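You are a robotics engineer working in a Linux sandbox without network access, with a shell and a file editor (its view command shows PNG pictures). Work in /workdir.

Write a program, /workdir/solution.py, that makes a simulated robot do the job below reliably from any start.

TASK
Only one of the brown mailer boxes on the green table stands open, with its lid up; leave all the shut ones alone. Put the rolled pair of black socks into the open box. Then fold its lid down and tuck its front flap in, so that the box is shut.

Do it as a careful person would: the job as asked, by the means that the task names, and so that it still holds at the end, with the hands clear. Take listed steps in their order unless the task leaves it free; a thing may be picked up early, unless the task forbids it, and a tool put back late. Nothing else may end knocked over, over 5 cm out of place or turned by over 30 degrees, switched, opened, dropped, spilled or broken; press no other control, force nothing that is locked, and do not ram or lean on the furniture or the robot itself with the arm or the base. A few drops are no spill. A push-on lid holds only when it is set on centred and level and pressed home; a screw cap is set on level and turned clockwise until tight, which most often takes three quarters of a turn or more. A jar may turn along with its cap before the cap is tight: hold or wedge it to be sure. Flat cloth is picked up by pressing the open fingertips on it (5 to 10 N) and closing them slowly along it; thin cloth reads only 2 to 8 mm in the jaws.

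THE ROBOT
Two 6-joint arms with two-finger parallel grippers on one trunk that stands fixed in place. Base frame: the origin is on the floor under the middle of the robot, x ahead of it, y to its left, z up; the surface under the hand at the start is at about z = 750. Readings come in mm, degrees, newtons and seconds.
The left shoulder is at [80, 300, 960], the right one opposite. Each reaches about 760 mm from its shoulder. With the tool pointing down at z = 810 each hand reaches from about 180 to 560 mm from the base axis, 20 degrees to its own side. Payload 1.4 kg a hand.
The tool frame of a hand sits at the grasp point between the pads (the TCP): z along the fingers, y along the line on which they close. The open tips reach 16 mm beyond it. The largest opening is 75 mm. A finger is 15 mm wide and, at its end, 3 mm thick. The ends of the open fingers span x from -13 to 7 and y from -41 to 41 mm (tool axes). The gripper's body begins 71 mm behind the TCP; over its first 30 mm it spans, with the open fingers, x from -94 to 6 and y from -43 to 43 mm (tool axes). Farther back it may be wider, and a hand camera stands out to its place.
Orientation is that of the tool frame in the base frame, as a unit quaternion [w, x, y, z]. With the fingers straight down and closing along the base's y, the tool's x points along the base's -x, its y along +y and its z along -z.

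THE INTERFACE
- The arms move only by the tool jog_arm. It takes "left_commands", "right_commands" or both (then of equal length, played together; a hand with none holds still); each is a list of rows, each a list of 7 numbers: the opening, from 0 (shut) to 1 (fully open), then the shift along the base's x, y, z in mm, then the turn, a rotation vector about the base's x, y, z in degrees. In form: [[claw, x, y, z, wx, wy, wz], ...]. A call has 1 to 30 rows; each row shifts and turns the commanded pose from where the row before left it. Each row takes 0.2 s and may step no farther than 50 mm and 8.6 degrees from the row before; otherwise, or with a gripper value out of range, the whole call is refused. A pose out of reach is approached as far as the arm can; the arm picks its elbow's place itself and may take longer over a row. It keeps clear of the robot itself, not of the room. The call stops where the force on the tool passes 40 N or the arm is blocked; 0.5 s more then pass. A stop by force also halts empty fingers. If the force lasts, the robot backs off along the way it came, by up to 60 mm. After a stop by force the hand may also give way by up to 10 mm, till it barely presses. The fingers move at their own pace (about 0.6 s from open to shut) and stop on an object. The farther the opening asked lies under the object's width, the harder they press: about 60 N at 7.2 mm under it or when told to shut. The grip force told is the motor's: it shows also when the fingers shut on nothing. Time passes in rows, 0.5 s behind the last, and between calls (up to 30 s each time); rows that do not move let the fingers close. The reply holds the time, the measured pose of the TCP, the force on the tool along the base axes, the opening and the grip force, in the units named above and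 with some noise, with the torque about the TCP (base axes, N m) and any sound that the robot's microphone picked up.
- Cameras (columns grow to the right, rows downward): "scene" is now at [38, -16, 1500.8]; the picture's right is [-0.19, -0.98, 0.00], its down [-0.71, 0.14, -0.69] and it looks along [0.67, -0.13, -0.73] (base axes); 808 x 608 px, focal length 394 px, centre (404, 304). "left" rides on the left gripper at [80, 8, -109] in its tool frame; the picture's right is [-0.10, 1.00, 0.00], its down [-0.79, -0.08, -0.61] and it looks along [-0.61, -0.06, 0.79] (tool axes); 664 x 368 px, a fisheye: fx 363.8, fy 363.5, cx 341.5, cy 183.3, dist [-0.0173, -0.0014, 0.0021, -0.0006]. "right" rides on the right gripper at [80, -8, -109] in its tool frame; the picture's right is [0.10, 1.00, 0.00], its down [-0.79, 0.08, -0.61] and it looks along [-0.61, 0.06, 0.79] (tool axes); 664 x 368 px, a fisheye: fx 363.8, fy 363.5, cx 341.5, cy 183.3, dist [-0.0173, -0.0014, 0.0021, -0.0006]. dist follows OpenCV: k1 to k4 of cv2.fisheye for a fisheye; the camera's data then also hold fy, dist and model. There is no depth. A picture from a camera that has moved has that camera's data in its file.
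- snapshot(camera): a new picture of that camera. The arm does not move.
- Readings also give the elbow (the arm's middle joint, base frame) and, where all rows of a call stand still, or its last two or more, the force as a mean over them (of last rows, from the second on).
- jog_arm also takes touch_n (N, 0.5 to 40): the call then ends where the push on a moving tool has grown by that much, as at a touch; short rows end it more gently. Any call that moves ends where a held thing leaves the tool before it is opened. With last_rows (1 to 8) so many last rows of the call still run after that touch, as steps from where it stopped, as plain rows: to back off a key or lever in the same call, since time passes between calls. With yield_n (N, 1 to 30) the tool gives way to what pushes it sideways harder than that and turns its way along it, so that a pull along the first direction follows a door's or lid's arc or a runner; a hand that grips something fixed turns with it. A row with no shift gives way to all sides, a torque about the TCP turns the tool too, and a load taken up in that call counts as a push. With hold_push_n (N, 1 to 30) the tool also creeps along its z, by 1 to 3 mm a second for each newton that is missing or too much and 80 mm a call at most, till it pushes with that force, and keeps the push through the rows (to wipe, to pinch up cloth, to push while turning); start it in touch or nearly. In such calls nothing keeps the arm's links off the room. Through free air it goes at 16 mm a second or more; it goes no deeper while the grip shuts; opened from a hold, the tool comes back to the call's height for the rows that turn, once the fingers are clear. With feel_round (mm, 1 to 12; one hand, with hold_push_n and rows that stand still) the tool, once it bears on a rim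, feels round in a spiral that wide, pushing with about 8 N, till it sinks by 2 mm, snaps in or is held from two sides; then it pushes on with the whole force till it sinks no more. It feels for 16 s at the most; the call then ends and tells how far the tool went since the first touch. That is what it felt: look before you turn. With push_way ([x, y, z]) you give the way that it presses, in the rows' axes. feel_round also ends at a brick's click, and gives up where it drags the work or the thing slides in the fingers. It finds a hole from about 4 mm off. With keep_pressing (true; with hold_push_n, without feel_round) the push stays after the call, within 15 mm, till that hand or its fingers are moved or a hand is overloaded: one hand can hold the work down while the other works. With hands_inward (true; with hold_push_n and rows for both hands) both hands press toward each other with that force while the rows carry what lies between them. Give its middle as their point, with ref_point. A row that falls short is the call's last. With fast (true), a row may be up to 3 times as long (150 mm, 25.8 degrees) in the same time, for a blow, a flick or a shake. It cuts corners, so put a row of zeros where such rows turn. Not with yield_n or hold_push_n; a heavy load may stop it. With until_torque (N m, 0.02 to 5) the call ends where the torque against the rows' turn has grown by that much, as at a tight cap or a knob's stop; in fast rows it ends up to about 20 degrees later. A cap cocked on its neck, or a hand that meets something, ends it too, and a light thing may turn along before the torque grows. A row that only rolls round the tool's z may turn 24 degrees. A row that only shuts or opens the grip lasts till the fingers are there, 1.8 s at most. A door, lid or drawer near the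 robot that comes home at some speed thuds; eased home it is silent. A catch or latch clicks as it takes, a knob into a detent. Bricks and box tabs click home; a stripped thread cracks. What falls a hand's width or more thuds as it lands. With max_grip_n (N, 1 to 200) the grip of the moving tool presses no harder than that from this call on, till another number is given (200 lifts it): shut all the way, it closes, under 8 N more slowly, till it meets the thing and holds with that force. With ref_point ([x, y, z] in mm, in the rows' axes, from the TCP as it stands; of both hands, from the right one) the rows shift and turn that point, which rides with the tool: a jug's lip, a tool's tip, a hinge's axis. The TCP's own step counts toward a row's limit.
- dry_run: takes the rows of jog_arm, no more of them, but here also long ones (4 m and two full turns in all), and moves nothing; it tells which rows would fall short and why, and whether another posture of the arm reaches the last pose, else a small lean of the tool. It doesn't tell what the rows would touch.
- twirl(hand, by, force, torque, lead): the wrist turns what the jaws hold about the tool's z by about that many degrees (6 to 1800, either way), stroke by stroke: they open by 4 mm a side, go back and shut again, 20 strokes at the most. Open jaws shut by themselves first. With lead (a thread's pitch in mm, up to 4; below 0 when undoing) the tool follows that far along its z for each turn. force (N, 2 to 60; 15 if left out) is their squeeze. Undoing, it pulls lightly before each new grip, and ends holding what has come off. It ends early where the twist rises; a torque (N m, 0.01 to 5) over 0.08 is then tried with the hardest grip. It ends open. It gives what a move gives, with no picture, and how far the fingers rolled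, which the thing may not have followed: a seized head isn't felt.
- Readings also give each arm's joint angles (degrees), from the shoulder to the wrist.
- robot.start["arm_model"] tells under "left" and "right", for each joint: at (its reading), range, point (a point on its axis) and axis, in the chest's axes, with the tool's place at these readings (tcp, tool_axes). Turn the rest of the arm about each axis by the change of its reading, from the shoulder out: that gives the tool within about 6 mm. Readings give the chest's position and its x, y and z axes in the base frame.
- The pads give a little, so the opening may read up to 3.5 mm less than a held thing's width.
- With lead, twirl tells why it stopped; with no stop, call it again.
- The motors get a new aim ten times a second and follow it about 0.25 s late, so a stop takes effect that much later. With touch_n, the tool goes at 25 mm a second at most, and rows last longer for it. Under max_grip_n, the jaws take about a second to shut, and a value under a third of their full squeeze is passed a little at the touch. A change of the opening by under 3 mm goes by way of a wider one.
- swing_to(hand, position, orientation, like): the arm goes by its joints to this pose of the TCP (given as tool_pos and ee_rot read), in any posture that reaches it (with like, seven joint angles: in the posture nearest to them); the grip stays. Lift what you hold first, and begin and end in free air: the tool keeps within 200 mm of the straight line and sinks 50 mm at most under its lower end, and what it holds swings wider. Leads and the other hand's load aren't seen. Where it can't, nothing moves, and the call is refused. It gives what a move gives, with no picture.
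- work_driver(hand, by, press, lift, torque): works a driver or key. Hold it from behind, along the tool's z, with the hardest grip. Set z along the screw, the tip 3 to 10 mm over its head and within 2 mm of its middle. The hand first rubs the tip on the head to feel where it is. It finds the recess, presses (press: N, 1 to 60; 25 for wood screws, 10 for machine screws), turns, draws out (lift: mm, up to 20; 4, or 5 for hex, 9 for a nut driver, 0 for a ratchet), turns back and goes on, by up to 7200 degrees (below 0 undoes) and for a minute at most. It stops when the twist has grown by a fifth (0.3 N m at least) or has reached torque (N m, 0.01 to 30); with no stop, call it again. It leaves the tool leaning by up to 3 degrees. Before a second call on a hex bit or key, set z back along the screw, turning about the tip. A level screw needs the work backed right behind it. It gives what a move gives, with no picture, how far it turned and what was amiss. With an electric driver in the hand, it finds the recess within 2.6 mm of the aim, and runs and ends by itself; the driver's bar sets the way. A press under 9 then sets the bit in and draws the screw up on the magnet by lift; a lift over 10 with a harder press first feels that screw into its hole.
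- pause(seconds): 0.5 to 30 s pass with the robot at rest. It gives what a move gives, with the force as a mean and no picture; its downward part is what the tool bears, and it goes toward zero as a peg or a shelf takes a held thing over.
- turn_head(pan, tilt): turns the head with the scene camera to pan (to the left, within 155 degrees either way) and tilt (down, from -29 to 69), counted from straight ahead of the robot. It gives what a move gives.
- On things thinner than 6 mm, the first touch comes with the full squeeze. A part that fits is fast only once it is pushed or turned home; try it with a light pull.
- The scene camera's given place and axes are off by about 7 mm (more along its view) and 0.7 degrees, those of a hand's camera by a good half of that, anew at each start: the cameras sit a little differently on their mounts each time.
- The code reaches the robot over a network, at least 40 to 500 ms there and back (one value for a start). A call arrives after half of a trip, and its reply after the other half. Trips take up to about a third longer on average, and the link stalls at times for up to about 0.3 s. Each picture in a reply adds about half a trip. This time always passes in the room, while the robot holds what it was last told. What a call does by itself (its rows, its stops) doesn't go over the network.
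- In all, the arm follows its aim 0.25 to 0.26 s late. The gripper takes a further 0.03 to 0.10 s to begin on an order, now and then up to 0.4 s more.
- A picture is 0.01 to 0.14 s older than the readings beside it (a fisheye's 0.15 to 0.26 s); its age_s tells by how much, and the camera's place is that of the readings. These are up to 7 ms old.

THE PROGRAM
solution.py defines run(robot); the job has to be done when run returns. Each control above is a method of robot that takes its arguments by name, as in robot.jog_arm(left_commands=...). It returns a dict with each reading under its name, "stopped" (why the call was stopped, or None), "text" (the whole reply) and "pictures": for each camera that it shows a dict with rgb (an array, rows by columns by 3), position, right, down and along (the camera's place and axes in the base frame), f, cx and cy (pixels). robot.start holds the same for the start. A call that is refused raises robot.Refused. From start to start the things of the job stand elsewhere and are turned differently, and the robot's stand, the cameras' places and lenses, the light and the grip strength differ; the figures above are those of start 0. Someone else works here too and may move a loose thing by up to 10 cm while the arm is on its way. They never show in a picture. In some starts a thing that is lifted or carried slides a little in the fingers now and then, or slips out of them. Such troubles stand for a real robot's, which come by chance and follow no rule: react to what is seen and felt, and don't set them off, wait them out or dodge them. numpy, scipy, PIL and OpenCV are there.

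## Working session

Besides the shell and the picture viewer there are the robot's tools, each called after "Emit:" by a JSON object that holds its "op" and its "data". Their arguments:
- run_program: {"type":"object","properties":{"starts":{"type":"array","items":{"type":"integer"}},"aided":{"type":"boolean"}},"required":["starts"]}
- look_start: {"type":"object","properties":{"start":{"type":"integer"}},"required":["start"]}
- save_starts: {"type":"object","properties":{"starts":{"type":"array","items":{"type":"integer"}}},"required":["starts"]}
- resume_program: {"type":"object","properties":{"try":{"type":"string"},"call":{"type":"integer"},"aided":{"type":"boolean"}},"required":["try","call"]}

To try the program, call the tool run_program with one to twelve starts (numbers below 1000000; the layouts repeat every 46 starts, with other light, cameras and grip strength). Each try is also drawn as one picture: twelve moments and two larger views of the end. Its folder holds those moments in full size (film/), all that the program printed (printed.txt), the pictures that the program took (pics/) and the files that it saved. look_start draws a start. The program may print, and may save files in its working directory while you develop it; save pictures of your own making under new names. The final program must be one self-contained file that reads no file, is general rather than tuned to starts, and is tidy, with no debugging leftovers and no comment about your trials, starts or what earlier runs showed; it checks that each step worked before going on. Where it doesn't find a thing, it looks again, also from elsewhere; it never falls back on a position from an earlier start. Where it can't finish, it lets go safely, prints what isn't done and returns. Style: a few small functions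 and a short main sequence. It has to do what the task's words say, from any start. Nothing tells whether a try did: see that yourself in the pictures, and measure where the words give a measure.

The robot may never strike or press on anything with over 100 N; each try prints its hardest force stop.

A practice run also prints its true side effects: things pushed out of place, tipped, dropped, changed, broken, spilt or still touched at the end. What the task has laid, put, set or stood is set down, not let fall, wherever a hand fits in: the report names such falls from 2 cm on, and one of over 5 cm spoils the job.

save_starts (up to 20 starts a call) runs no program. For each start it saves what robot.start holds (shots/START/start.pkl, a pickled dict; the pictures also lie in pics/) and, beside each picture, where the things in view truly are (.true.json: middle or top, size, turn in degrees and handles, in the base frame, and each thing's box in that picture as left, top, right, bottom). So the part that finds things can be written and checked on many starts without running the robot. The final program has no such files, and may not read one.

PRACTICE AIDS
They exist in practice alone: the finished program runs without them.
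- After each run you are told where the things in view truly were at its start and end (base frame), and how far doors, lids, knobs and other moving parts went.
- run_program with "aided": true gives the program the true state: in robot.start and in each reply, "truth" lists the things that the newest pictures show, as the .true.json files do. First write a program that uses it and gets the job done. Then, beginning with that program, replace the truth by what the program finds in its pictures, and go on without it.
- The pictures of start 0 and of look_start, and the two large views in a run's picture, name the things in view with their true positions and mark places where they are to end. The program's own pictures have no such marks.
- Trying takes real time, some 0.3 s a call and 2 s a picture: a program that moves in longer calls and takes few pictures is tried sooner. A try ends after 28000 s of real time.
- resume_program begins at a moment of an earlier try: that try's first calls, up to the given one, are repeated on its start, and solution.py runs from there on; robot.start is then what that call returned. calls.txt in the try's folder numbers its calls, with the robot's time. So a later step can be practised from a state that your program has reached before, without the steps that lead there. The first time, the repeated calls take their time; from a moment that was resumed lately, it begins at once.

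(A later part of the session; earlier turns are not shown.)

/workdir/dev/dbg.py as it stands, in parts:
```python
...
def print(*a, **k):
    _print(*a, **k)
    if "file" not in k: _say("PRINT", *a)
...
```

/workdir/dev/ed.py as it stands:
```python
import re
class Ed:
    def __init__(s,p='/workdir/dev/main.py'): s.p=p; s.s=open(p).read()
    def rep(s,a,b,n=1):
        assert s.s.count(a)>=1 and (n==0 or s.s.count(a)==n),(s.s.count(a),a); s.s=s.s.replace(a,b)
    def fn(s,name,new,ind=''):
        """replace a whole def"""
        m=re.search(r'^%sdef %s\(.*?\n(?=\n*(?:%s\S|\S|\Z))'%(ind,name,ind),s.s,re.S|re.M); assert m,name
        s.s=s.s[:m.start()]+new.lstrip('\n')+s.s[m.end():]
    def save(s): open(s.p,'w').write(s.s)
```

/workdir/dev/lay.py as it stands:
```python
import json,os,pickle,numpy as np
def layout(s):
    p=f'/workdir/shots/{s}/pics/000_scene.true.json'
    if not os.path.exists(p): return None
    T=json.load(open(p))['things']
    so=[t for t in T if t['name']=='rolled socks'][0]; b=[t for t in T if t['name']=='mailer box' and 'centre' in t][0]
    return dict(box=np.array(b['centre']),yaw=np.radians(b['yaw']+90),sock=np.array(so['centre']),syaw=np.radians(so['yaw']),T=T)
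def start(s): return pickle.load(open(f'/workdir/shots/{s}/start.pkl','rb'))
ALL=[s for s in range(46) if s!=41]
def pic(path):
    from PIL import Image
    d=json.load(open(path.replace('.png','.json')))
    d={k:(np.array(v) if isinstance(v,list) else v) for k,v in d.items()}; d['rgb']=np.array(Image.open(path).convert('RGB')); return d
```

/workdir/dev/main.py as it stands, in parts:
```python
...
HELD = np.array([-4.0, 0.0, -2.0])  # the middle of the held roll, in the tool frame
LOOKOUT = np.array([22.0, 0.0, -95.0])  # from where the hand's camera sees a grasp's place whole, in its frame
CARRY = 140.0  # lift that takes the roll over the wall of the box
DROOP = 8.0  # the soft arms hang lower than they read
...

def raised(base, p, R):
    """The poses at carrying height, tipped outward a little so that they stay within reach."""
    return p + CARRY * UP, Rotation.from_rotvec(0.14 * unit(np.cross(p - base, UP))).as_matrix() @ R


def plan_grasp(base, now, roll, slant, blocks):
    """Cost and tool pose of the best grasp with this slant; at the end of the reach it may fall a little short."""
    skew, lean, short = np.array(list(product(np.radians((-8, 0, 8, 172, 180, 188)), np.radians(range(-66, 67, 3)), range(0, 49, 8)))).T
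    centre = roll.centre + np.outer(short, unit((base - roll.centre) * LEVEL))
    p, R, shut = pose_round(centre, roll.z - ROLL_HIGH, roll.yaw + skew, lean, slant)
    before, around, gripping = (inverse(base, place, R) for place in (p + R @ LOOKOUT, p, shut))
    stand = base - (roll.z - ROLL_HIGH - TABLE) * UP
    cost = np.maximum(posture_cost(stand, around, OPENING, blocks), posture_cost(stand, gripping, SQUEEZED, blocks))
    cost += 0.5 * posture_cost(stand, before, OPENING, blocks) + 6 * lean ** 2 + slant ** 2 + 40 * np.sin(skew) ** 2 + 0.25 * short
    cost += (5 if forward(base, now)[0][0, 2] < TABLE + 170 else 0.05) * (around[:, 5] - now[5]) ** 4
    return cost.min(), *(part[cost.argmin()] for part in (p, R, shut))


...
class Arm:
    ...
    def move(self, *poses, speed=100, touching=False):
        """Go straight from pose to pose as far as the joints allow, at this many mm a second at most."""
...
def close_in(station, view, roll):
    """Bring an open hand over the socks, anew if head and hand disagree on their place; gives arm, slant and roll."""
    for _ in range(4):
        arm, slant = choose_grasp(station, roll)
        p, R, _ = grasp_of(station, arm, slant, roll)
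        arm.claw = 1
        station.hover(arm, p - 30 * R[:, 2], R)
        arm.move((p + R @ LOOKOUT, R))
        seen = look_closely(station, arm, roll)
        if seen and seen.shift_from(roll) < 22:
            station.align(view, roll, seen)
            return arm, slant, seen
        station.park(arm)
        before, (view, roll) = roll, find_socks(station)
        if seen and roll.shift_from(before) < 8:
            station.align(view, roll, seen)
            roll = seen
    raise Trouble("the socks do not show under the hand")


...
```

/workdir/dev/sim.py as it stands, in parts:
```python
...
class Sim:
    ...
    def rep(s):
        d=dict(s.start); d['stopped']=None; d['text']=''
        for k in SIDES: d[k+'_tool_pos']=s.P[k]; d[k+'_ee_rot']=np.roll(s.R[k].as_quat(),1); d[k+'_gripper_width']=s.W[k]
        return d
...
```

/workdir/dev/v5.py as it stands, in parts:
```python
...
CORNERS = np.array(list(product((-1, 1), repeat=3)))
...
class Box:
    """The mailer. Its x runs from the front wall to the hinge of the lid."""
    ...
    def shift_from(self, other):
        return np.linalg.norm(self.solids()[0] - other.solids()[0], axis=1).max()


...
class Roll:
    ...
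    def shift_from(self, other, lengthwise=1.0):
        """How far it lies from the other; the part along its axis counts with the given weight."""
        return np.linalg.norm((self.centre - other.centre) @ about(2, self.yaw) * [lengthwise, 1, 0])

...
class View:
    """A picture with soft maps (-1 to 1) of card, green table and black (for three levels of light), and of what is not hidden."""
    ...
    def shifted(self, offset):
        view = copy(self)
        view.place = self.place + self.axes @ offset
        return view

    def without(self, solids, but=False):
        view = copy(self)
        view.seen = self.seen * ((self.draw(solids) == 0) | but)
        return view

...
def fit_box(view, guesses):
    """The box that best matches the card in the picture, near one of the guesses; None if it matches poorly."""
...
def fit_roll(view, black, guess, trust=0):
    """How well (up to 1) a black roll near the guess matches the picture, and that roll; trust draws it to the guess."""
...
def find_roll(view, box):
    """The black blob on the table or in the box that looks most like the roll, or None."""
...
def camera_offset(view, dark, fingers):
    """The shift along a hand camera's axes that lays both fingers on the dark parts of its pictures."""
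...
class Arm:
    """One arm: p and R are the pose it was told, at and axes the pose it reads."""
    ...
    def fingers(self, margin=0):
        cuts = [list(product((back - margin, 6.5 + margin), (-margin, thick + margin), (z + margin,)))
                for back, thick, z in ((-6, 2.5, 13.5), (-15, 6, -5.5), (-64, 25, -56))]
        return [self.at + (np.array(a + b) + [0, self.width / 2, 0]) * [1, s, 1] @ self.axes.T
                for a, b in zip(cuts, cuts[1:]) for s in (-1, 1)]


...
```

View /workdir/pics/a.png

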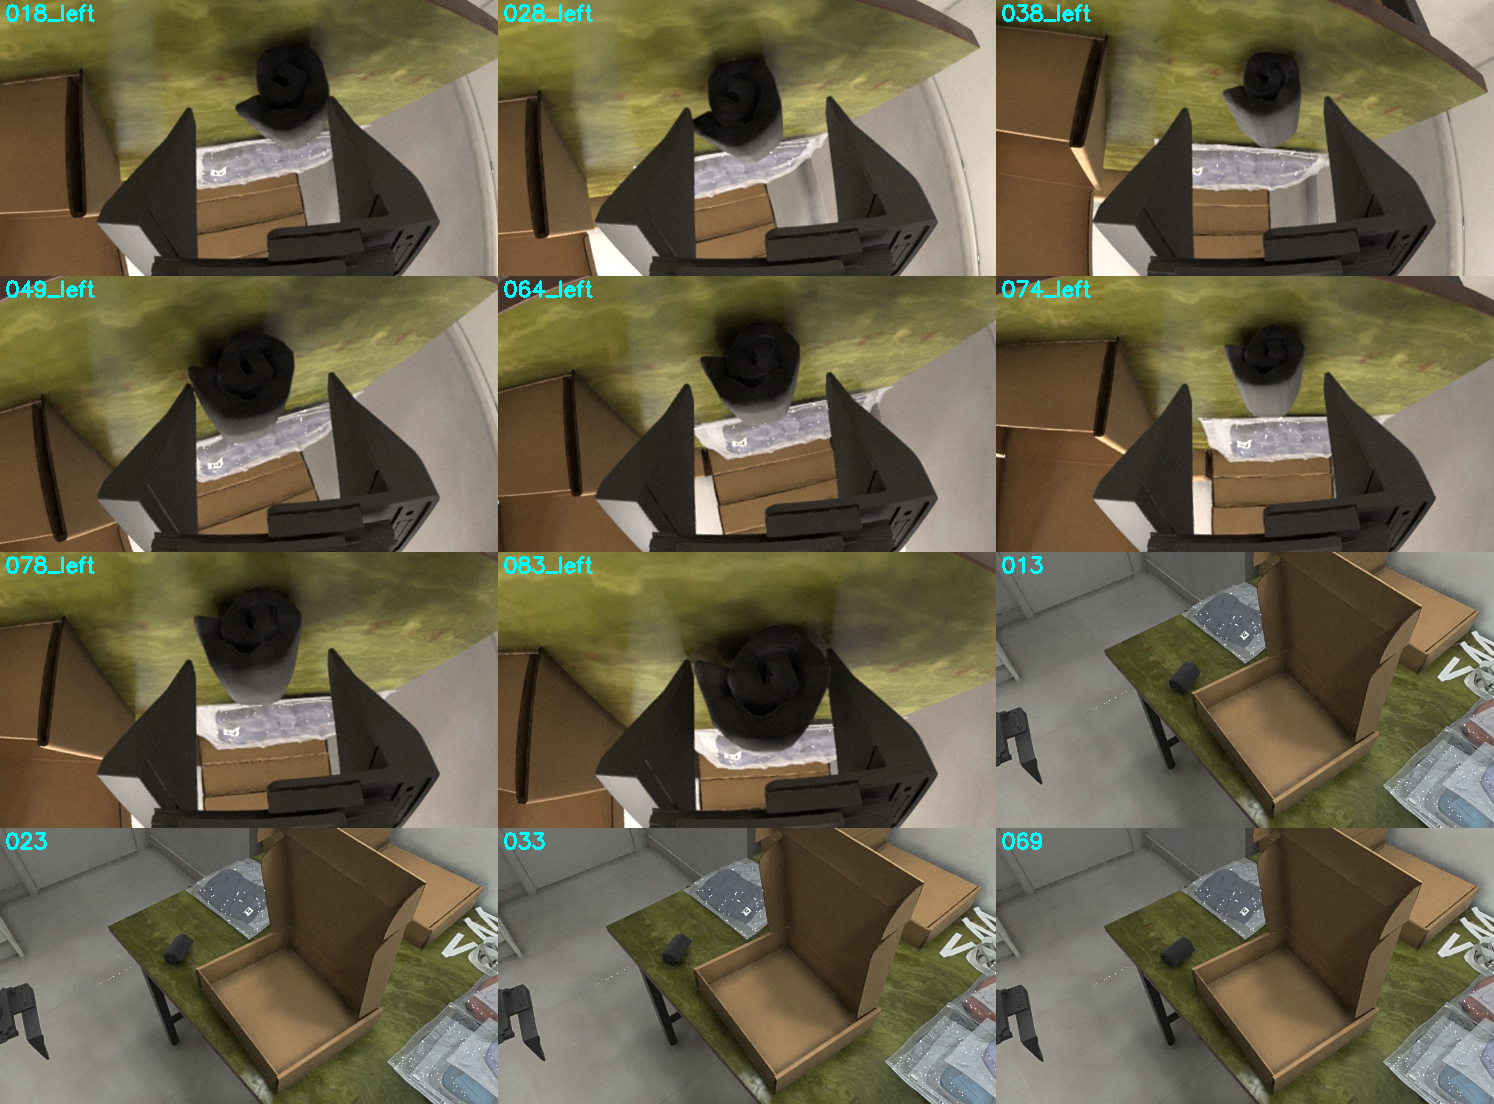

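```bash
cd /workdir/dev; cat snaps.py; cat dbg.py; cat lg.sh; cat > t50.py <<'E'
from snaps import *
run='../runs/'+sys.argv[1]
cam=np.array([80,8,-109.]); A=np.array([[-0.10,1,0],[-0.79,-0.08,-0.61],[-0.61,-0.06,0.79]]).T; A=Rotation.from_matrix(A).as_matrix()
box=Box(542,-33,np.radians(-52))
F=sorted(glob.glob(run+'/pics/*.png'))
dark=View(pic(F[0])).dark
for f in F[4:21]:
    v=View(pic(f))
    if 'scene' in f:
        b=fit_box(v,[box]); roll=find_roll(v,box); print(f[-13:],'box',b and np.round(astuple(b),2),'roll',roll and np.round(astuple(roll),2))
    else:
        a=Arm.__new__(Arm); a.axes=v.axes@A.T; a.at=v.place-a.axes@cam; a.width=75
        dark=np.minimum(dark,v.dark); off=camera_offset(v,dark,a.fingers()); v=v.shifted(off)
        v=v.without(a.fingers(2) + [a.at + (CORNERS * [50, 70, 12] + [-44, 0, -74]) @ a.axes.T])
        print(f[-12:],'at',a.at.round(),'z',a.axes[:,2].round(2),'off',off.round(1))
        for bl in v.blacks:
            m,s=fit_roll(v,bl,roll,1); print('    ',round(m,2),np.round(astuple(s),2),round(s.shift_from(roll)))
E
python t50.py 031_start2027 2>&1 | tail -50
```

```text
import re,glob
from main import *
from lay import *
np.set_printoptions(precision=1, suppress=True, linewidth=200)
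def snaps(run):
    """scene pictures of a run with the logged joint angles and truth"""
    F=sorted(glob.glob(run+'/pics/*_scene.png'))[1:]; Q={}; W={}; T={}; k=0
    for l in open(run+'/log.txt'):
        m=re.search(r' ([lr]) t=.*q=\[([^]]*)\].* w=([\d.]+)',l)
        if m: Q[m[1]]=np.radians([float(x) for x in m[2].split()]); W[m[1]]=float(m[3])
        m=re.search(r'box=\[(-?\d+), (-?\d+), \d+\],(-?\d+)',l)
        if m: T['box']=[float(x) for x in m.groups()]
        m=re.search(r'socks=\[(.*?)\]',l)
        if m: T['sock']=np.array(m[1].split(','),float)
        if 'snap scene' in l:
            m=re.search(r'bl=(-?[\d.]+)(?: ff=(-?[\d.]+))?',l)
            ff=re.search(r'ff=(-?[\d.]+)',l)
            if m: T['lid']=float(m[1]); T['flap']=float(ff[1]) if ff else 0
            if len(Q)==2:
                v=View(pic(F[k]))
                for s,y in (('l',300),('r',-300)):
                    c,r,_=balls(np.array([60,y,952.]),Q[s],W[s]); v=v.without([a+(1.25*b+20)*ATTITUDES[:60,0] for a,b in zip(c[0],r)]+[TRUNK[0] + CORNERS[1::2] * TRUNK[1]],but=v.coloured)
                yield F[k],v,dict(T)
            k+=1
def overlay(v,solids,c,w,h,k=2):
    c=v.pixels(c).astype(int); row=[]
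    for im in (v.picture['rgb'],np.dstack([(v.card*v.seen+1)*127]*3).astype(np.uint8)):
        im=cv2.resize(im,None,fx=k,fy=k,interpolation=cv2.INTER_CUBIC); cv2.drawContours(im,cv2.findContours(v.draw(solids,k),0,1)[0],-1,(255,0,0),1)
        row.append(im[(c[1]-h)*k:(c[1]+h)*k,(c[0]-w)*k:(c[0]+w)*k])
    return np.vstack(row)


# ======== debug wrapper
import pickle, time as _time
np.set_printoptions(precision=1, suppress=True, linewidth=200)
def _tell(r):
    T = r.get("truth") or []
    if isinstance(T, dict): T = T["things"]
    T = [t for t in T if 'centre' in t]
    T = [min([t for t in T if t['name'] == n], key=lambda t: np.hypot(*t['centre'][:2])) for n in sorted({t['name'] for t in T})]
    return " ".join([f"{t['name'].split()[-2][0]}{t['name'].split()[-1][0]}={t['now']}" for t in T if 'now' in t and t['name'] != 'dust flap' and (t['now'] or 'lid' in t['name'])] + [f"{t['name'].split()[-1]}={[int(c) for c in t['centre']]},{t.get('yaw')},{t.get('tilt')}" for t in T if t['name'] in ('mailer box', 'rolled socks') and 'centre' in t])
_log = open("log.txt", "w")
def _say(*a): print(*a, file=_log, flush=True)
class _Spy:
    def __init__(s, robot): s.r = robot; s.start = robot.start; s.Refused = robot.Refused; s.n = 0; s.last = robot.start
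    def __getattr__(s, name):
        def call(**kw):
            s.last = getattr(s.r, name)(**kw); s.n += 1
            if name == "snapshot": _say(f"  #{s.n} snap", kw["camera"], _tell(s.last))
            extra = [l for l in s.last["text"].split("\n") if l.startswith("heard") or "out of reach" in l]
            if extra or s.last.get("stopped"): _say(f"  #{s.n} !!", extra, s.last.get("stopped"))
            return s.last
        return call
def _wrap(owner, name, show):
    f = owner[name] if isinstance(owner, dict) else getattr(owner, name)
    def g(*a, **k):
        t = _time.process_time(); r = f(*a, **k); m = show(r, *a)
        if m is not None: _say(f"{name}[{_time.process_time() - t:.1f}s]", m)
        return r
    g.__name__ = name
    owner.__setitem__(name, g) if isinstance(owner, dict) else setattr(owner, name, g)
_G = globals()
_wrap(Arm, "jog", lambda r, a, rows, *_: f"#{a.robot.n} {a.side[0]} t={a.robot.last['time']} n={len(rows)} at={a.at} err={a.at - a.p} {np.degrees(Rotation.from_matrix(a.axes @ a.R.T).magnitude()):.1f} q={np.degrees(a.q).round().astype(int)} F={a.robot.last[a.side + '_wrist_force']} w={a.width} {'o=' + str(a.robot.last['left_tool_pos' if a.sign < 0 else 'right_tool_pos']) if len(rows) == 1 else ''} {_tell(a.robot.last)}")
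_wrap(_G, "fit_box", lambda b, v, g: b and f"{b.x:.1f} {b.y:.1f} {np.degrees(b.yaw) - 90:.1f} lid {b.lid:.1f} flap {b.flap:.1f} {100 * np.array(v.shares(b.solids(), v.card, 5))}" or "none")
_wrap(_G, "fit_roll", lambda r, v, k, g: f"{r[0]:.2f} {r[1].centre} {np.degrees(r[1].yaw) % 180:.0f}" if v.fisheye else None)
_wrap(_G, "find_roll", lambda r, v, b: r and f"{r.centre} {np.degrees(r.yaw) % 180:.0f} local {b.local(r.centre)}" or "none")
_wrap(_G, "camera_offset", lambda r, *a: r)
_wrap(Station, "align", lambda r, s, v, a, b: f"{b.centre - a.centre}")
_wrap(_G, "cheapest", lambda r, plans, what: f"{what} {min(p[0] for p in plans):.1f}")
_wrap(_G, "choose_grasp", lambda r, *a: f"{r[0].side} {np.degrees(r[1]):.0f}")
for _n in ("find_box", "close_in", "pick_up", "set_down", "stow_socks", "make_room", "fold_lid", "tuck_flap", "let_go"): _wrap(_G, _n, lambda r, *a: "========")
_run, _print = run, print
def print(*a, **k):
    _print(*a, **k)
    if "file" not in k: _say("PRINT", *a)
def run(robot):
    _run(_Spy(robot))
#!/bin/bash
# lg.sh runprefix [all]   (exact folder name or prefix)
D=/workdir/runs/$1; [ -d $D ] || D="$D*"
for d in $D; do echo "== $(basename $d)"
if [ -n "$2" ]; then grep -v -e 'clear way [0-9]\.' -e ' snap ' $d/log.txt | sed 's/bl=79.9 ff=90.0//; s/jog\[0.0s\] //; s/cheapest\[0.0s\] //; s/\[[0-9.]*s\]//; s/,None,None//; s/ ff=90.0//; s/\.[0-9]\?\([], ]\)/\1/g; s/,/ /g; s/  */ /g; s/\[ /[/g; s/ \]/]/g; s/-0\b/0/g' | python3 -c "
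import sys,re
last={}
for l in sys.stdin:
    for k,pat in (('s',r' socks=\[[^]]*\]( -?\d+ \d+)?'),('b',r' box=\[[^]]*\]( -?\d+ \d+)?'),('l',r' bl=\S+'),('f',r' ff=\S+')):
        m=re.search(pat,l)
        if m:
            if last.get(k)==m[0]: l=l.replace(m[0],'')
            last[k]=m[0]
    print(l,end='')"
else grep -v -e '^jog' -e ' snap ' -e 'clear way [0-9]\.' -e '====' -e camera_offset $d/log.txt | sed 's/  */ /g; s/cheapest\[0.0s\] //; s/\[[0-9.]*s\]//' | tr '\n' '|'; echo; fi
done
Traceback (most recent call last):
  File "/workdir/dev/t50.py", line 2, in <module>
    run='../runs/'+sys.argv[1]
                   ^^^
NameError: name 'sys' is not defined. Did you forget to import 'sys'?
```

```bash
cd /workdir/dev; sed -i '1s/^/import sys\n/' t50.py; sed -i 's/^box=Box/np.set_printoptions(precision=2)\nbox=Box/' t50.py; python t50.py 031_start2027 2>&1 | tail -50
```

```text
011_scene.png box [571.84 -29.74  -0.9   80.93  80.28] roll [729.67 250.49 772.64   2.79]
013_scene.png box [572.12 -29.98  -0.9   80.93  80.1 ] roll [728.05 250.51 772.6    2.79]
018_left.png at [645. 275. 814.] z [ 0.72 -0.17 -0.67] off [-2.1  2.1 -2. ]
     0.62 [726.83 264.3  779.59   2.53] 14
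     0.76 [696.91 278.16 794.13   2.65] 42
     0.79 [709.95 277.04 788.98   2.71] 32
023_scene.png box [572.68 -30.14  -0.9   80.87  79.47] roll [741.29 284.53 773.5    2.87]
028_left.png at [653. 300. 812.] z [ 0.74 -0.06 -0.67] off [-2.2  2.2 -2.3]
     0.58 [694.39 281.29 796.25   2.89] 47
     0.74 [694.59 280.55 795.63   2.87] 47
     0.79 [712.09 272.69 788.19   2.68] 32
033_scene.png box [572.32 -30.24  -0.9   80.86  79.86] roll [740.9  284.78 773.3   -0.27]
038_left.png at [625. 296. 835.] z [ 0.63 -0.19 -0.76] off [-2.1  2.1 -2. ]
     0.79 [690.33 284.16 802.82  -0.28] 51
     0.78 [706.93 280.42 793.1   -0.23] 34
     0.82 [752.19 270.52 767.03  -0.39] 18
044_scene.png box [572.42 -29.99  -0.9   80.87  79.5 ] roll [741.19 284.82 773.38   2.88]
049_left.png at [662. 291. 808.] z [ 0.75 -0.1  -0.65] off [-2.   1.1  0.7]
     0.58 [700.25 271.45 789.75   2.73] 43
     0.78 [695.64 271.61 791.7    2.71] 47
     0.81 [703.23 271.02 788.9    2.73] 40
054_scene.png box [572.   -30.15  -0.9   80.78  80.41] roll [731.4  271.73 773.12   2.56]
057_scene.png box [572.43 -30.17  -0.9   80.78  80.25] roll [730.63 271.1  773.79   2.56]
059_scene.png box [571.69 -29.77  -0.9   80.9   80.52] roll [730.74 270.92 773.94  -0.56]
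064_left.png at [653. 295. 815.] z [ 0.69 -0.28 -0.67] off [-2.2  2.2 -2.3]
     0.7 [694.5  271.28 791.8   -0.61] 36
     0.86 [699.35 271.53 789.72  -0.53] 31
     0.86 [700.54 269.08 788.03  -0.57] 30
069_scene.png box [572.13 -30.1   -0.9   80.94  79.71] roll [731.65 271.38 772.97   2.55]
074_left.png at [627. 312. 834.] z [ 0.56 -0.34 -0.76] off [-2.2  2.1 -2.1]
     0.85 [698.49 276.37 793.38   2.57] 34
     0.79 [705.44 273.76 788.77   2.6 ] 26
     0.69 [708.46 272.54 786.93   2.61] 23
078_left.png at [673. 286. 813.] z [ 0.61 -0.28 -0.74] off [-2.2  2.3 -2.2]
     0.77 [698.69 268.78 789.7    2.55] 33
     0.88 [700.69 268.25 787.82   2.59] 31
     0.83 [704.45 266.51 785.48   2.59] 28
083_left.png at [689. 270. 776.] z [ 0.58 -0.31 -0.76] off [-2.1  2.1 -2. ]
     0.66 [698.27 274.97 788.92   2.63] 34
     0.77 [699.37 271.49 787.91   2.59] 32
     0.81 [700.22 271.89 787.11   2.61] 31
```

```bash
cd /workdir/dev; cat > e20.py <<'E'
from ed import *
e=Ed()
e.rep('''def raised(base, p, R):''','''def lookout(p, R):
    """The place from where the hand's camera sees a grasp's place whole, with the fingers well above the roll."""
    return p + np.maximum(R @ [22, 0, -95], [-np.inf, -np.inf, 64])


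def raised(base, p, R):''')
e.rep('''LOOKOUT = np.array([22.0, 0.0, -95.0])  # from where the hand's camera sees a grasp's place whole, in its frame
''','')
e.rep('for place in (p + R @ LOOKOUT, p, shut))','for place in (lookout(p, R), p, shut))')
e.rep('arm.move((p + R @ LOOKOUT, R))','arm.move((lookout(p, R), R))')
e.rep('if seen and roll.shift_from(before) < 8:','if seen and roll.shift_from(before) < 20:')
e.save()
E
python e20.py; grep -n -i lookout main.py sim.py; cat sim.py | head -60
```

```text
main.py:264:def lookout(p, R):
main.py:279:    before, around, gripping = (inverse(base, place, R) for place in (lookout(p, R), p, shut))
main.py:718:        arm.move((lookout(p, R), R))
"""kinematic dry simulation of all planners with truth in place of vision:  python3 sim.py [noise_mm] [layouts...]"""
import sys,time,main,traceback
from main import *
from lay import *
np.set_printoptions(precision=1, suppress=True, linewidth=200)
class Sim:
    class Refused(Exception): pass
    def __init__(s,n,noise):
        s.start=start(n); L=layout(n); g=np.random.default_rng(n+int(time.time()))
        s.P={k:np.array(s.start[k+'_tool_pos']) for k in SIDES}; s.R={k:Rotation.from_quat(np.roll(s.start[k+'_ee_rot'],-1)) for k in SIDES}; s.W={k:75. for k in SIDES}
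        s.box=Box(*(L['box'][:2]+noise*g.uniform(-1,1,2)),L['yaw']); s.roll=Roll(*(L['sock'][:2]+noise*g.uniform(-1,1,2)),773.5,L['syaw']); s.held=None; s.rows=0; s.stage=''; s.room={}; s.trav=False
    def rep(s):
        d=dict(s.start); d['stopped']=None; d['text']=''
        for k in SIDES: d[k+'_tool_pos']=s.P[k]; d[k+'_ee_rot']=np.roll(s.R[k].as_quat(),1); d[k+'_gripper_width']=s.W[k]
        return d
    def jog_arm(s,**kw):
        for k in SIDES:
            Q=[];base=np.array([60,300*SIDES[k],960.])
            for r in kw.get(k+'_commands',[]):
                assert np.linalg.norm(r[1:4])<=50 and np.linalg.norm(r[4:])<=8.6 and 0<=r[0]<=1
                s.P[k]=s.P[k]+r[1:4]; s.R[k]=Rotation.from_rotvec(r[4:],degrees=True)*s.R[k]; s.W[k]=75*r[0]; s.rows+=1
                if r[0]==0 and s.stage=='stow_socks' and np.linalg.norm(s.P[k]-s.roll.centre)<30: s.held=k
                if s.held==k:
                    s.W[k]=max(28,s.W[k]); x=s.R[k].as_matrix()[:,1]; s.roll=Roll(*(s.P[k]-8*UP),np.arctan2(x[1],x[0])+np.pi/2)
                    if r[0]>0: s.held=None
                Q.append(inverse(base,s.P[k],s.R[k].as_matrix())[0])
            if Q and (s.trav or s.stage in('stow_socks','find_box')):
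                c,r,w=balls(base-8*UP,np.array(Q),s.W[k]); room=500-np.sqrt(crowding((c+[0,0,1e4],r,0*w),[(a+[0,0,1e4],b,h) for a,b,h in s.box.blocks()],500).max())*508
                key='trav' if s.trav else 'pick'; s.room[key]=min(s.room.get(key,(999,)),(round(room),[f'{f.name}:{f.lineno}' for f in traceback.extract_stack() if f.name in ('close_in','pick_up','set_down','lay_in','stow_socks','find_box','fold_lid','tuck_flap','make_room','let_go')][-1]))
        return s.rep()
    def pause(s,seconds):
        if s.stage=='make_room': s.box=Box(*(s.box.origin+22*s.box.axes[:,0])[:2],s.box.yaw)
        if seconds>1: s.box=replace(s.box,lid=0,flap=80)
        return s.rep()
    def snapshot(s,camera): return s.start
    def turn_head(s,**k): return s.rep()
log=[]
main.camera_offset=lambda *a: np.zeros(3)
main.fit_box=lambda v,g,*a,**k: replace(R.box,flap=0) if any(b.flap==0 for b in g) and R.stage=='tuck_flap' else R.box
main.find_roll=lambda *a:R.roll
main.fit_roll=lambda v,k,g,**kw:(1,g)
_c=main.cheapest
def ch(plans,what):
    plans=list(plans); c=min([p[0] for p in plans],default=np.inf); w=what.split()[0][:2]+'_'+what.split()[-1]
    if c>(10 if w=="fi_way" else 6) and (not log or not log[-1].startswith(w)): log.append(f'{w} {c:.1f}')
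    r=_c(plans,what)
    for a in r:
        pass
    return r
main.cheapest=ch
_t=Station.travel
def tr(*a,**k):
    R.trav=True
    try: _t(*a,**k)
    finally: R.trav=False
Station.travel=tr
_a=main.attempt
def at(step,*a): R.stage=step.__name__; return _a(step,*a)
main.attempt=at
main.print=lambda *a: None if 'is shut' in a[0] else log.append('!!'+' '.join(a))
```

```bash
cd /workdir/dev
nproc; (timeout 560 python sim.py 0 0 3 7 8 10 12 15 19 24 26 27 43 2>&1 | cut -c1-200 | tail -20); cat main.py dbg.py > ../solution.py
```

```text
2
0  318 7s
3  323 7s
7  338 6s
8 ta_box 7.2 (5, 'set_down:766') 334 7s
10  349 7s
12 re_flap 8.2 551 15s
15 ta_box 8.7 (7, 'set_down:766') 364 7s
19  348 9s
24  356 9s
26  317 8s
27  356 7s
43  324 8s
```

Emit:
{"op": "run_program", "data": {"starts": [2027,70,73,43], "aided": true}}

```text
start 2027: the program ran to its end; ended at 167 s after 73 calls; force stops 0; side effects: none; picture: runs/032_start2027/film.png
truly, at the start (base frame, mm): rolled socks middle [692.0, 245.0, 780.0], turned -22.0 degrees; mailer box top [542.0, -33.0, 753.0], turned -142.0 degrees; mailer box lid middle [620.0, -131.0, 979.0], turned to 79.9 degrees (shut 0.0, open 112.0); front flap middle [596.0, -102.0, 1166.0], turned to 90.0 degrees (shut 0.0, open 90.0); bagged grey top middle [345.0, -473.0, 783.0], turned -136.0 degrees; dust flap middle [468.0, -209.0, 971.0], turned to 0.0 degrees (shut 0.0, open 60.0); bagged light blue top middle [323.0, -495.0, 798.0], turned -133.0 degrees; bagged black top middle [370.0, -488.0, 764.0], turned -137.0 degrees; bagged rainbow top middle [335.0, -563.0, 815.0], turned -138.0 degrees; mailer box middle [543.0, -34.0, 792.0], turned -142.0 degrees; bagged orange sweatshirt middle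 [534.0, -647.0, 775.0], turned -138.0 degrees; bagged yellow top middle [510.0, -688.0, 797.0], turned -147.0 degrees
truly, at the end (base frame, mm): rolled socks middle [569.0, -31.0, 777.0]; mailer box lid middle [545.0, -36.0, 832.0], turned to -0.0 degrees (shut 0.0, open 112.0); front flap middle [454.0, 81.0, 793.0], turned to 0.1 degrees (shut 0.0, open 90.0); bagged light blue top middle [323.0, -495.0, 798.0], turned -133.0 degrees; bagged grey top middle [345.0, -473.0, 783.0], turned -136.0 degrees; bagged rainbow top middle [335.0, -563.0, 815.0], turned -138.0 degrees; bagged black top middle [370.0, -488.0, 764.0], turned -137.0 degrees; dust flap middle [414.0, -141.0, 798.0], turned to 1.0 degrees (shut 0.0, open 60.0); bagged yellow top middle [510.0, -688.0, 797.0], turned -147.0 degrees; bagged orange sweatshirt middle [534.0, -647.0, 775.0], turned -138.0 degrees
truly, parts that move: mailer box lid turns from 0 (shut) to 112 (open) degrees: 79.9 at the start, -0 to 79.9 on the way, -0 at the end; front flap turns from 0 (shut) to 90 (open) degrees: 90 at the start, -0 to 90 on the way, 0.1 at the end; dust flap turns from 0 (shut) to 60 (open) degrees: 0 at the start, 0 to 1 on the way, 1 at the end; dust flap turns from 0 (shut) to 60 (open) degrees: 0 at the start, 0 to 0 on the way, 0 at the end; dust flap turns from 0 (shut) to 60 (open) degrees: 0 at the start, 0 to 0.1 on the way, 0.1 at the end; dust flap turns from 0 (shut) to 60 (open) degrees: 0 at the start, 0 to 0.1 on the way, 0.1 at the end; dust flap turns from 0 (shut) to 60 (open) degrees: 0.2 at the start, 0.2 to 0.6 on the way, 0.6 at the end; dust flap turns from 0 (shut) to 60 (open) degrees: 0.2 at the start, 0.2 to 0.4 on the way, 0.4 at the end
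The socks are in the box and the box is shut.

start 70: the program ran to its end; ended at 163 s after 71 calls; force stops 0; side effects: none; picture: runs/032_start70/film.png
truly, at the start (base frame, mm): rolled socks middle [766.0, 220.0, 780.0], turned -91.0 degrees; mailer box top [508.0, 1.0, 753.0], turned -135.0 degrees; mailer box lid middle [596.0, -87.0, 979.0], turned to 79.9 degrees (shut 0.0, open 112.0); front flap middle [570.0, -60.0, 1166.0], turned to 90.0 degrees (shut 0.0, open 90.0); dust flap middle [455.0, -182.0, 971.0], turned to 0.0 degrees (shut 0.0, open 60.0); bagged grey top middle [345.0, -473.0, 783.0], turned -136.0 degrees; bagged light blue top middle [323.0, -495.0, 798.0], turned -133.0 degrees; bagged black top middle [370.0, -488.0, 764.0], turned -137.0 degrees; bagged rainbow top middle [335.0, -563.0, 815.0], turned -138.0 degrees; mailer box middle [508.0, 1.0, 792.0], turned -135.0 degrees; bagged orange sweatshirt middle [534.0, -647.0, 775.0], turned -138.0 degrees; dust flap middle [691.0, 54.0, 971.0], turned to 0.0 degrees (shut 0.0, open 60.0); bagged yellow top middle [510.0, -688.0, 797.0], turned -147.0 degrees
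truly, at the end (base frame, mm): rolled socks middle [453.0, 59.0, 779.0]; mailer box lid middle [509.0, 0.0, 832.0], turned to -0.0 degrees (shut 0.0, open 112.0); front flap middle [404.0, 105.0, 793.0], turned to 0.1 degrees (shut 0.0, open 90.0); bagged light blue top middle [323.0, -495.0, 798.0], turned -133.0 degrees; bagged grey top middle [345.0, -473.0, 783.0], turned -136.0 degrees; bagged rainbow top middle [335.0, -563.0, 815.0], turned -138.0 degrees; bagged black top middle [370.0, -488.0, 764.0], turned -137.0 degrees; dust flap middle [392.0, -120.0, 798.0], turned to 1.0 degrees (shut 0.0, open 60.0); bagged yellow top middle [510.0, -688.0, 797.0], turned -147.0 degrees; bagged orange sweatshirt middle [534.0, -647.0, 775.0], turned -138.0 degrees
truly, parts that move: mailer box lid turns from 0 (shut) to 112 (open) degrees: 79.9 at the start, -0 to 79.9 on the way, -0 at the end; front flap turns from 0 (shut) to 90 (open) degrees: 90 at the start, -0 to 90 on the way, 0.1 at the end; dust flap turns from 0 (shut) to 60 (open) degrees: 0 at the start, 0 to 0.1 on the way, 0.1 at the end; dust flap turns from 0 (shut) to 60 (open) degrees: 0 at the start, 0 to 0.1 on the way, 0.1 at the end; dust flap turns from 0 (shut) to 60 (open) degrees: 0 at the start, 0 to 1 on the way, 1 at the end; dust flap turns from 0 (shut) to 60 (open) degrees: 0.4 at the start, 0.4 to 0.6 on the way, 0.6 at the end; dust flap turns from 0 (shut) to 60 (open) degrees: 0.4 at the start, 0.4 to 0.6 on the way, 0.6 at the end; dust flap turns from 0 (shut) to 60 (open) degrees: 0.6 at the start, 0.6 to 0.7 on the way, 0.7 at the end
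The socks are in the box and the box is shut.

start 73: the program ran to its end; ended at 214 s after 88 calls; force stops 0; side effects: none; picture: runs/032_start73/film.png
truly, at the start (base frame, mm): rolled socks middle [786.0, 267.0, 780.0], turned -108.0 degrees; mailer box top [537.0, -41.0, 753.0], turned -132.0 degrees; mailer box lid middle [631.0, -124.0, 979.0], turned to 79.9 degrees (shut 0.0, open 112.0); front flap middle [603.0, -99.0, 1166.0], turned to 90.0 degrees (shut 0.0, open 90.0); dust flap middle [496.0, -227.0, 971.0], turned to 0.0 degrees (shut 0.0, open 60.0); bagged grey top middle [380.0, -509.0, 783.0], turned -136.0 degrees; bagged light blue top middle [359.0, -530.0, 798.0], turned -133.0 degrees; bagged black top middle [405.0, -524.0, 764.0], turned -137.0 degrees; bagged rainbow top middle [370.0, -599.0, 815.0], turned -138.0 degrees; mailer box middle [538.0, -42.0, 792.0], turned -132.0 degrees; bagged orange sweatshirt middle [570.0, -683.0, 775.0], turned -138.0 degrees; dust flap middle [717.0, 23.0, 971.0], turned to 0.0 degrees (shut 0.0, open 60.0)
truly, at the end (base frame, mm): rolled socks middle [484.0, 13.0, 779.0]; mailer box lid middle [540.0, -41.0, 832.0], turned to -0.0 degrees (shut 0.0, open 112.0); front flap middle [428.0, 58.0, 793.0], turned to 0.1 degrees (shut 0.0, open 90.0); bagged light blue top middle [359.0, -530.0, 798.0], turned -133.0 degrees; bagged grey top middle [380.0, -509.0, 783.0], turned -136.0 degrees; bagged rainbow top middle [370.0, -599.0, 815.0], turned -138.0 degrees; bagged black top middle [405.0, -524.0, 764.0], turned -137.0 degrees; dust flap middle [430.0, -168.0, 798.0], turned to 1.0 degrees (shut 0.0, open 60.0)
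truly, parts that move: mailer box lid turns from 0 (shut) to 112 (open) degrees: 79.9 at the start, -0 to 79.9 on the way, -0 at the end; front flap turns from 0 (shut) to 90 (open) degrees: 90 at the start, -0 to 90 on the way, 0.1 at the end; dust flap turns from 0 (shut) to 60 (open) degrees: 0 at the start, 0 to 0 on the way, 0 at the end; dust flap turns from 0 (shut) to 60 (open) degrees: 0 at the start, 0 to 0.3 on the way, 0.3 at the end; dust flap turns from 0 (shut) to 60 (open) degrees: 0 at the start, 0 to 1 on the way, 1 at the end; dust flap turns from 0 (shut) to 60 (open) degrees: 0.1 at the start, 0.1 to 0.3 on the way, 0.3 at the end; dust flap turns from 0 (shut) to 60 (open) degrees: 0.3 at the start, 0.3 to 0.5 on the way, 0.5 at the end; dust flap turns from 0 (shut) to 60 (open) degrees: 0.3 at the start, 0.3 to 0.5 on the way, 0.5 at the end
The socks are in the box and the box is shut.

start 43: the program ran to its end; ended at 195 s after 84 calls; force stops 0; side effects: none; picture: runs/032_start43/film.png
truly, at the start (base frame, mm): rolled socks middle [658.0, 158.0, 780.0], turned 41.0 degrees; mailer box top [514.0, -76.0, 753.0], turned -135.0 degrees; mailer box lid middle [602.0, -164.0, 979.0], turned to 79.9 degrees (shut 0.0, open 112.0); front flap middle [576.0, -138.0, 1166.0], turned to 90.0 degrees (shut 0.0, open 90.0); dust flap middle [461.0, -259.0, 971.0], turned to 0.0 degrees (shut 0.0, open 60.0); bagged grey top middle [345.0, -544.0, 783.0], turned -136.0 degrees; bagged light blue top middle [323.0, -566.0, 798.0], turned -133.0 degrees; bagged black top middle [370.0, -559.0, 764.0], turned -137.0 degrees; mailer box middle [515.0, -76.0, 792.0], turned -135.0 degrees; bagged rainbow top middle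 [335.0, -634.0, 815.0], turned -138.0 degrees; dust flap middle [698.0, -23.0, 971.0], turned to 0.0 degrees (shut 0.0, open 60.0)
truly, at the end (base frame, mm): rolled socks middle [459.0, -39.0, 777.0]; mailer box lid middle [515.0, -76.0, 832.0], turned to -0.0 degrees (shut 0.0, open 112.0); front flap middle [410.0, 30.0, 793.0], turned to 0.1 degrees (shut 0.0, open 90.0); bagged light blue top middle [323.0, -566.0, 798.0], turned -133.0 degrees; bagged grey top middle [345.0, -544.0, 783.0], turned -136.0 degrees; bagged rainbow top middle [335.0, -634.0, 815.0], turned -138.0 degrees; bagged black top middle [370.0, -559.0, 764.0], turned -137.0 degrees; dust flap middle [398.0, -196.0, 798.0], turned to 0.9 degrees (shut 0.0, open 60.0)
truly, parts that move: mailer box lid turns from 0 (shut) to 112 (open) degrees: 79.9 at the start, -0 to 79.9 on the way, -0 at the end; front flap turns from 0 (shut) to 90 (open) degrees: 90 at the start, -0 to 90 on the way, 0.1 at the end; dust flap turns from 0 (shut) to 60 (open) degrees: 0 at the start, 0 to 0.1 on the way, 0.1 at the end; dust flap turns from 0 (shut) to 60 (open) degrees: 0 at the start, 0 to 0.3 on the way, 0.3 at the end; dust flap turns from 0 (shut) to 60 (open) degrees: 0 at the start, 0 to 0.9 on the way, 0.9 at the end; dust flap turns from 0 (shut) to 60 (open) degrees: 0.2 at the start, 0.2 to 0.3 on the way, 0.3 at the end; dust flap turns from 0 (shut) to 60 (open) degrees: 0.4 at the start, 0.4 to 0.4 on the way, 0.4 at the end; dust flap turns from 0 (shut) to 60 (open) degrees: 0.4 at the start, 0.4 to 0.8 on the way, 0.8 at the end
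stow_socks: the socks do not lie where they were seen
The socks are in the box and the box is shut.
```

```bash
cd /workdir/dev; cp main.py ../solution.py; for s in 2027 43; do ./lg.sh 032_start$s all | sed '/^pick_up/q' | grep -v -e camera_offset -e 'reach the socks' | cut -c1-150; done
```

```text
== 032_start2027
fit_box 572 -37 -141 lid 80 flap 81 [99 28 100]
#3 l t=4 n=3 at=[396 303 917] err=[0 1 -2] 0 q=[0 18 96 59 0 0] F=[2 0 0] w=75 bl=79 box=[543 -34 792] -142 0 socks=[692 245 780] -22 0
#4 l t=6 n=7 at=[233 420 980] err=[1 2 1] 0 q=[35 -14 114 69 0 1] F=[3 1 2] w=75
#5 r t=7 n=3 at=[308 -302 917] err=[0 0 -2] 0 q=[0 -2 118 56 0 0] F=[0 0 0] w=75
#6 r t=9 n=6 at=[230 -419 977] err=[-2 -1 -1] 0 q=[-35 -14 115 69 0 -1] F=[1 0 -1] w=75
fit_box 572 -30 -141 lid 80 flap 80 [99 32 100]
find_box ========
find_roll [728 249 773] 161 local [-122 296 23]
take the socks to the box 1.0
choose_grasp left -48
#12 l t=26 n=22 at=[703 258 937] err=[-1 3 3] 0 q=[-4 48 61 15 5 16] F=[-9 0 -2] w=75
#13 l t=28 n=6 at=[642 270 828] err=[-1 0 -9] 0 q=[-3 46 85 2 6 17] F=[5 0 -2] w=75
fit_roll 0.65 [693 242 795] 161
fit_roll 0.81 [695 242 793] 162
fit_roll 0.81 [697 241 791] 162
#16 l t=32 n=5 at=[645 271 914] err=[0 0 -5] 0 q=[-2 35 88 2 6 17] F=[3 0 -1] w=75
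#17 l t=36 n=16 at=[235 418 979] err=[3 0 0] 0 q=[34 -14 114 69 0 1] F=[2 1 2] w=75
find_roll [727 250 773] 160 local [-123 295 23]
align [-29 -8 18]
take the socks to the box 0.5
choose_grasp left -42
#20 l t=49 n=22 at=[678 250 956] err=[0 1 6] 0 q=[-3 47 54 30 10 11] F=[-14 1 -2] w=75
#21 l t=51 n=6 at=[619 266 845] err=[-1 0 -6] 1 q=[-1 44 80 16 11 12] F=[7 0 -2] w=75
fit_roll 0.85 [691 245 800] 162
fit_roll 0.86 [701 244 789] 164
fit_roll 0.71 [705 245 786] 166
align [4 3 -1]
close_in ========
#24 l t=55 n=6 at=[672 255 831] err=[0 1 6] 1 q=[-2 56 61 20 9 10] F=[-9 0 0] w=75
#25 l t=56 n=2 at=[674 252 823] err=[2 0 10] 1 q=[-3 57 61 19 9 10] F=[1 0 1] w=75
fit_roll 0.80 [693 239 791] 161
fit_roll 0.87 [693 239 790] 162
fit_roll 0.84 [696 239 786] 162
#28 l t=60 n=5 at=[693 242 779] err=[0 2 5] 0 q=[-3 68 51 19 9 10] F=[-15 1 2] w=75 socks=[695 247 774]
#29 l t=60 n=1 at=[693 239 782] err=[0 2 5] 0 q=[-4 68 50 21 9 10] F=[-8 1 0] w=75 o=[231 -419 987] socks=[694 247 774]
fit_roll 0.54 [697 242 782] 160
fit_roll 0.78 [694 243 784] 158
fit_roll 0.79 [695 243 784] 159
#32 l t=63 n=1 at=[693 239 782] err=[0 2 5] 0 q=[-4 68 50 21 9 10] F=[-8 0 0] w=75 o=[231 -419 987]
#33 l t=68 n=8 at=[694 239 780] err=[0 1 3] 0 q=[-4 68 50 20 9 10] F=[0 0 0] w=30 socks=[692 242 774]
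#34 l t=70 n=4 at=[694 239 780] err=[0 1 3] 0 q=[-4 68 50 20 9 10] F=[0 0 0] w=30
#35 l t=72 n=8 at=[691 239 903] err=[-3 0 -18] 1 q=[-4 55 51 27 9 10] F=[-5 0 -3] w=30 socks=[692 240 892]
pick_up ========
== 032_start43
fit_box 517 -76 -135 lid 81 flap 83 [99 33 99]
#3 l t=5 n=3 at=[398 297 916] err=[1 0 -3] 0 q=[0 18 95 59 0 0] F=[7 0 1] w=75 bl=79 box=[515 -76 792] -135 0 socks=[658 158 780] 41 0
#4 l t=7 n=7 at=[233 420 979] err=[1 2 0] 0 q=[35 -14 114 69 0 0] F=[5 1 3] w=75
#5 r t=8 n=3 at=[309 -297 919] err=[1 0 0] 0 q=[0 -2 118 56 0 0] F=[4 0 1] w=75
#6 r t=10 n=7 at=[232 -417 975] err=[0 0 -3] 1 q=[-34 -14 115 68 0 -1] F=[1 0 -1] w=75
fit_box 517 -77 -135 lid 81 flap 81 [99 33 100]
find_box ========
find_roll [665 153 772] 40 local [-59 267 22]
take the socks to the box 4.4
choose_grasp left -24
#12 l t=27 n=22 at=[645 148 951] err=[-3 0 3] 0 q=[-14 50 45 48 -11 -63] F=[-13 4 -2] w=75
#13 l t=29 n=6 at=[606 126 858] err=[2 0 3] 0 q=[-18 50 64 38 -13 -66] F=[6 -2 1] w=75
fit_roll 0.98 [661 153 768] 36
fit_roll 0.98 [661 153 769] 36
fit_roll 0.94 [668 158 762] 36
align [-3 0 -3]
close_in ========
#16 l t=33 n=6 at=[637 143 817] err=[0 -2 4] 0 q=[-15 62 50 40 -12 -60] F=[-13 2 0] w=75
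#17 l t=34 n=1 at=[638 146 816] err=[0 -2 5] 0 q=[-15 62 50 40 -12 -60] F=[-5 1 0] w=75 o=[233 -418 984]
fit_roll 0.99 [663 158 767] 37
fit_roll 0.99 [663 158 767] 37
fit_roll 0.98 [665 160 765] 36
#20 l t=39 n=5 at=[662 157 775] err=[0 -1 5] 0 q=[-13 73 37 42 -11 -59] F=[0 -1 0] w=75 socks=[663 163 775]
fit_roll 0.28 [657 160 768] 37
fit_roll 0.32 [660 161 768] 37
fit_roll 0.30 [660 163 767] 37
PRINT stow_socks: the socks do not lie where they were seen
#23 l t=43 n=3 at=[641 156 803] err=[0 2 -6] 0 q=[-14 64 49 40 -11 -59] F=[13 -3 0] w=75 socks=[661 165 775]
#24 l t=45 n=6 at=[643 155 912] err=[0 1 -7] 0 q=[-14 51 52 42 -11 -59] F=[-2 1 -1] w=75
#25 l t=50 n=22 at=[233 419 978] err=[1 1 0] 0 q=[34 -14 115 68 0 0] F=[-1 0 -1] w=75
fit_box 514 -77 -135 lid 81 flap 104 [99 28 100]
let_go ========
find_roll [658 163 772] 41 local [-69 272 22]
take the socks to the box 3.8
choose_grasp left -6
#30 l t=64 n=15 at=[644 168 957] err=[0 1 6] 0 q=[-6 56 33 56 10 -59] F=[-6 1 0] w=75
#31 l t=66 n=5 at=[603 164 858] err=[0 1 -7] 1 q=[-7 52 59 43 10 -60] F=[7 0 0] w=75
fit_roll 0.94 [652 160 777] 37
fit_roll 0.94 [653 160 775] 37
fit_roll 0.96 [655 161 771] 37
align [-2 -2 -1]
close_in ========
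#34 l t=70 n=5 at=[635 167 835] err=[0 -2 4] 0 q=[-6 61 49 42 13 -56] F=[-14 1 -1] w=75
#35 l t=71 n=2 at=[636 169 828] err=[2 -2 9] 0 q=[-6 61 51 39 13 -56] F=[1 0 2] w=75
fit_roll 0.93 [653 165 775] 37
fit_roll 0.93 [654 165 773] 37
fit_roll 0.96 [656 166 769] 37
#38 l t=75 n=5 at=[651 165 782] err=[1 0 3] 0 q=[-6 71 43 38 13 -56] F=[-6 1 0] w=75
#39 l t=76 n=1 at=[653 162 787] err=[2 1 3] 0 q=[-6 71 42 39 13 -56] F=[-4 0 0] w=75 o=[233 -418 985]
fit_roll 0.90 [654 161 771] 36
fit_roll 0.91 [654 161 771] 36
fit_roll 0.92 [655 161 769] 35
#42 l t=80 n=2 at=[654 162 776] err=[3 0 8] 0 q=[-6 72 42 38 13 -56] F=[-2 0 1] w=75
#43 l t=85 n=8 at=[653 161 770] err=[3 0 2] 0 q=[-6 73 42 37 13 -56] F=[0 0 0] w=31 socks=[662 163 774]
#44 l t=86 n=4 at=[653 161 770] err=[3 0 2] 0 q=[-6 73 42 37 13 -56] F=[0 1 0] w=31
#45 l t=89 n=8 at=[653 163 914] err=[1 1 -12] 1 q=[-6 59 38 49 14 -56] F=[3 0 -1] w=31 socks=[662 162 917]
pick_up ========
```

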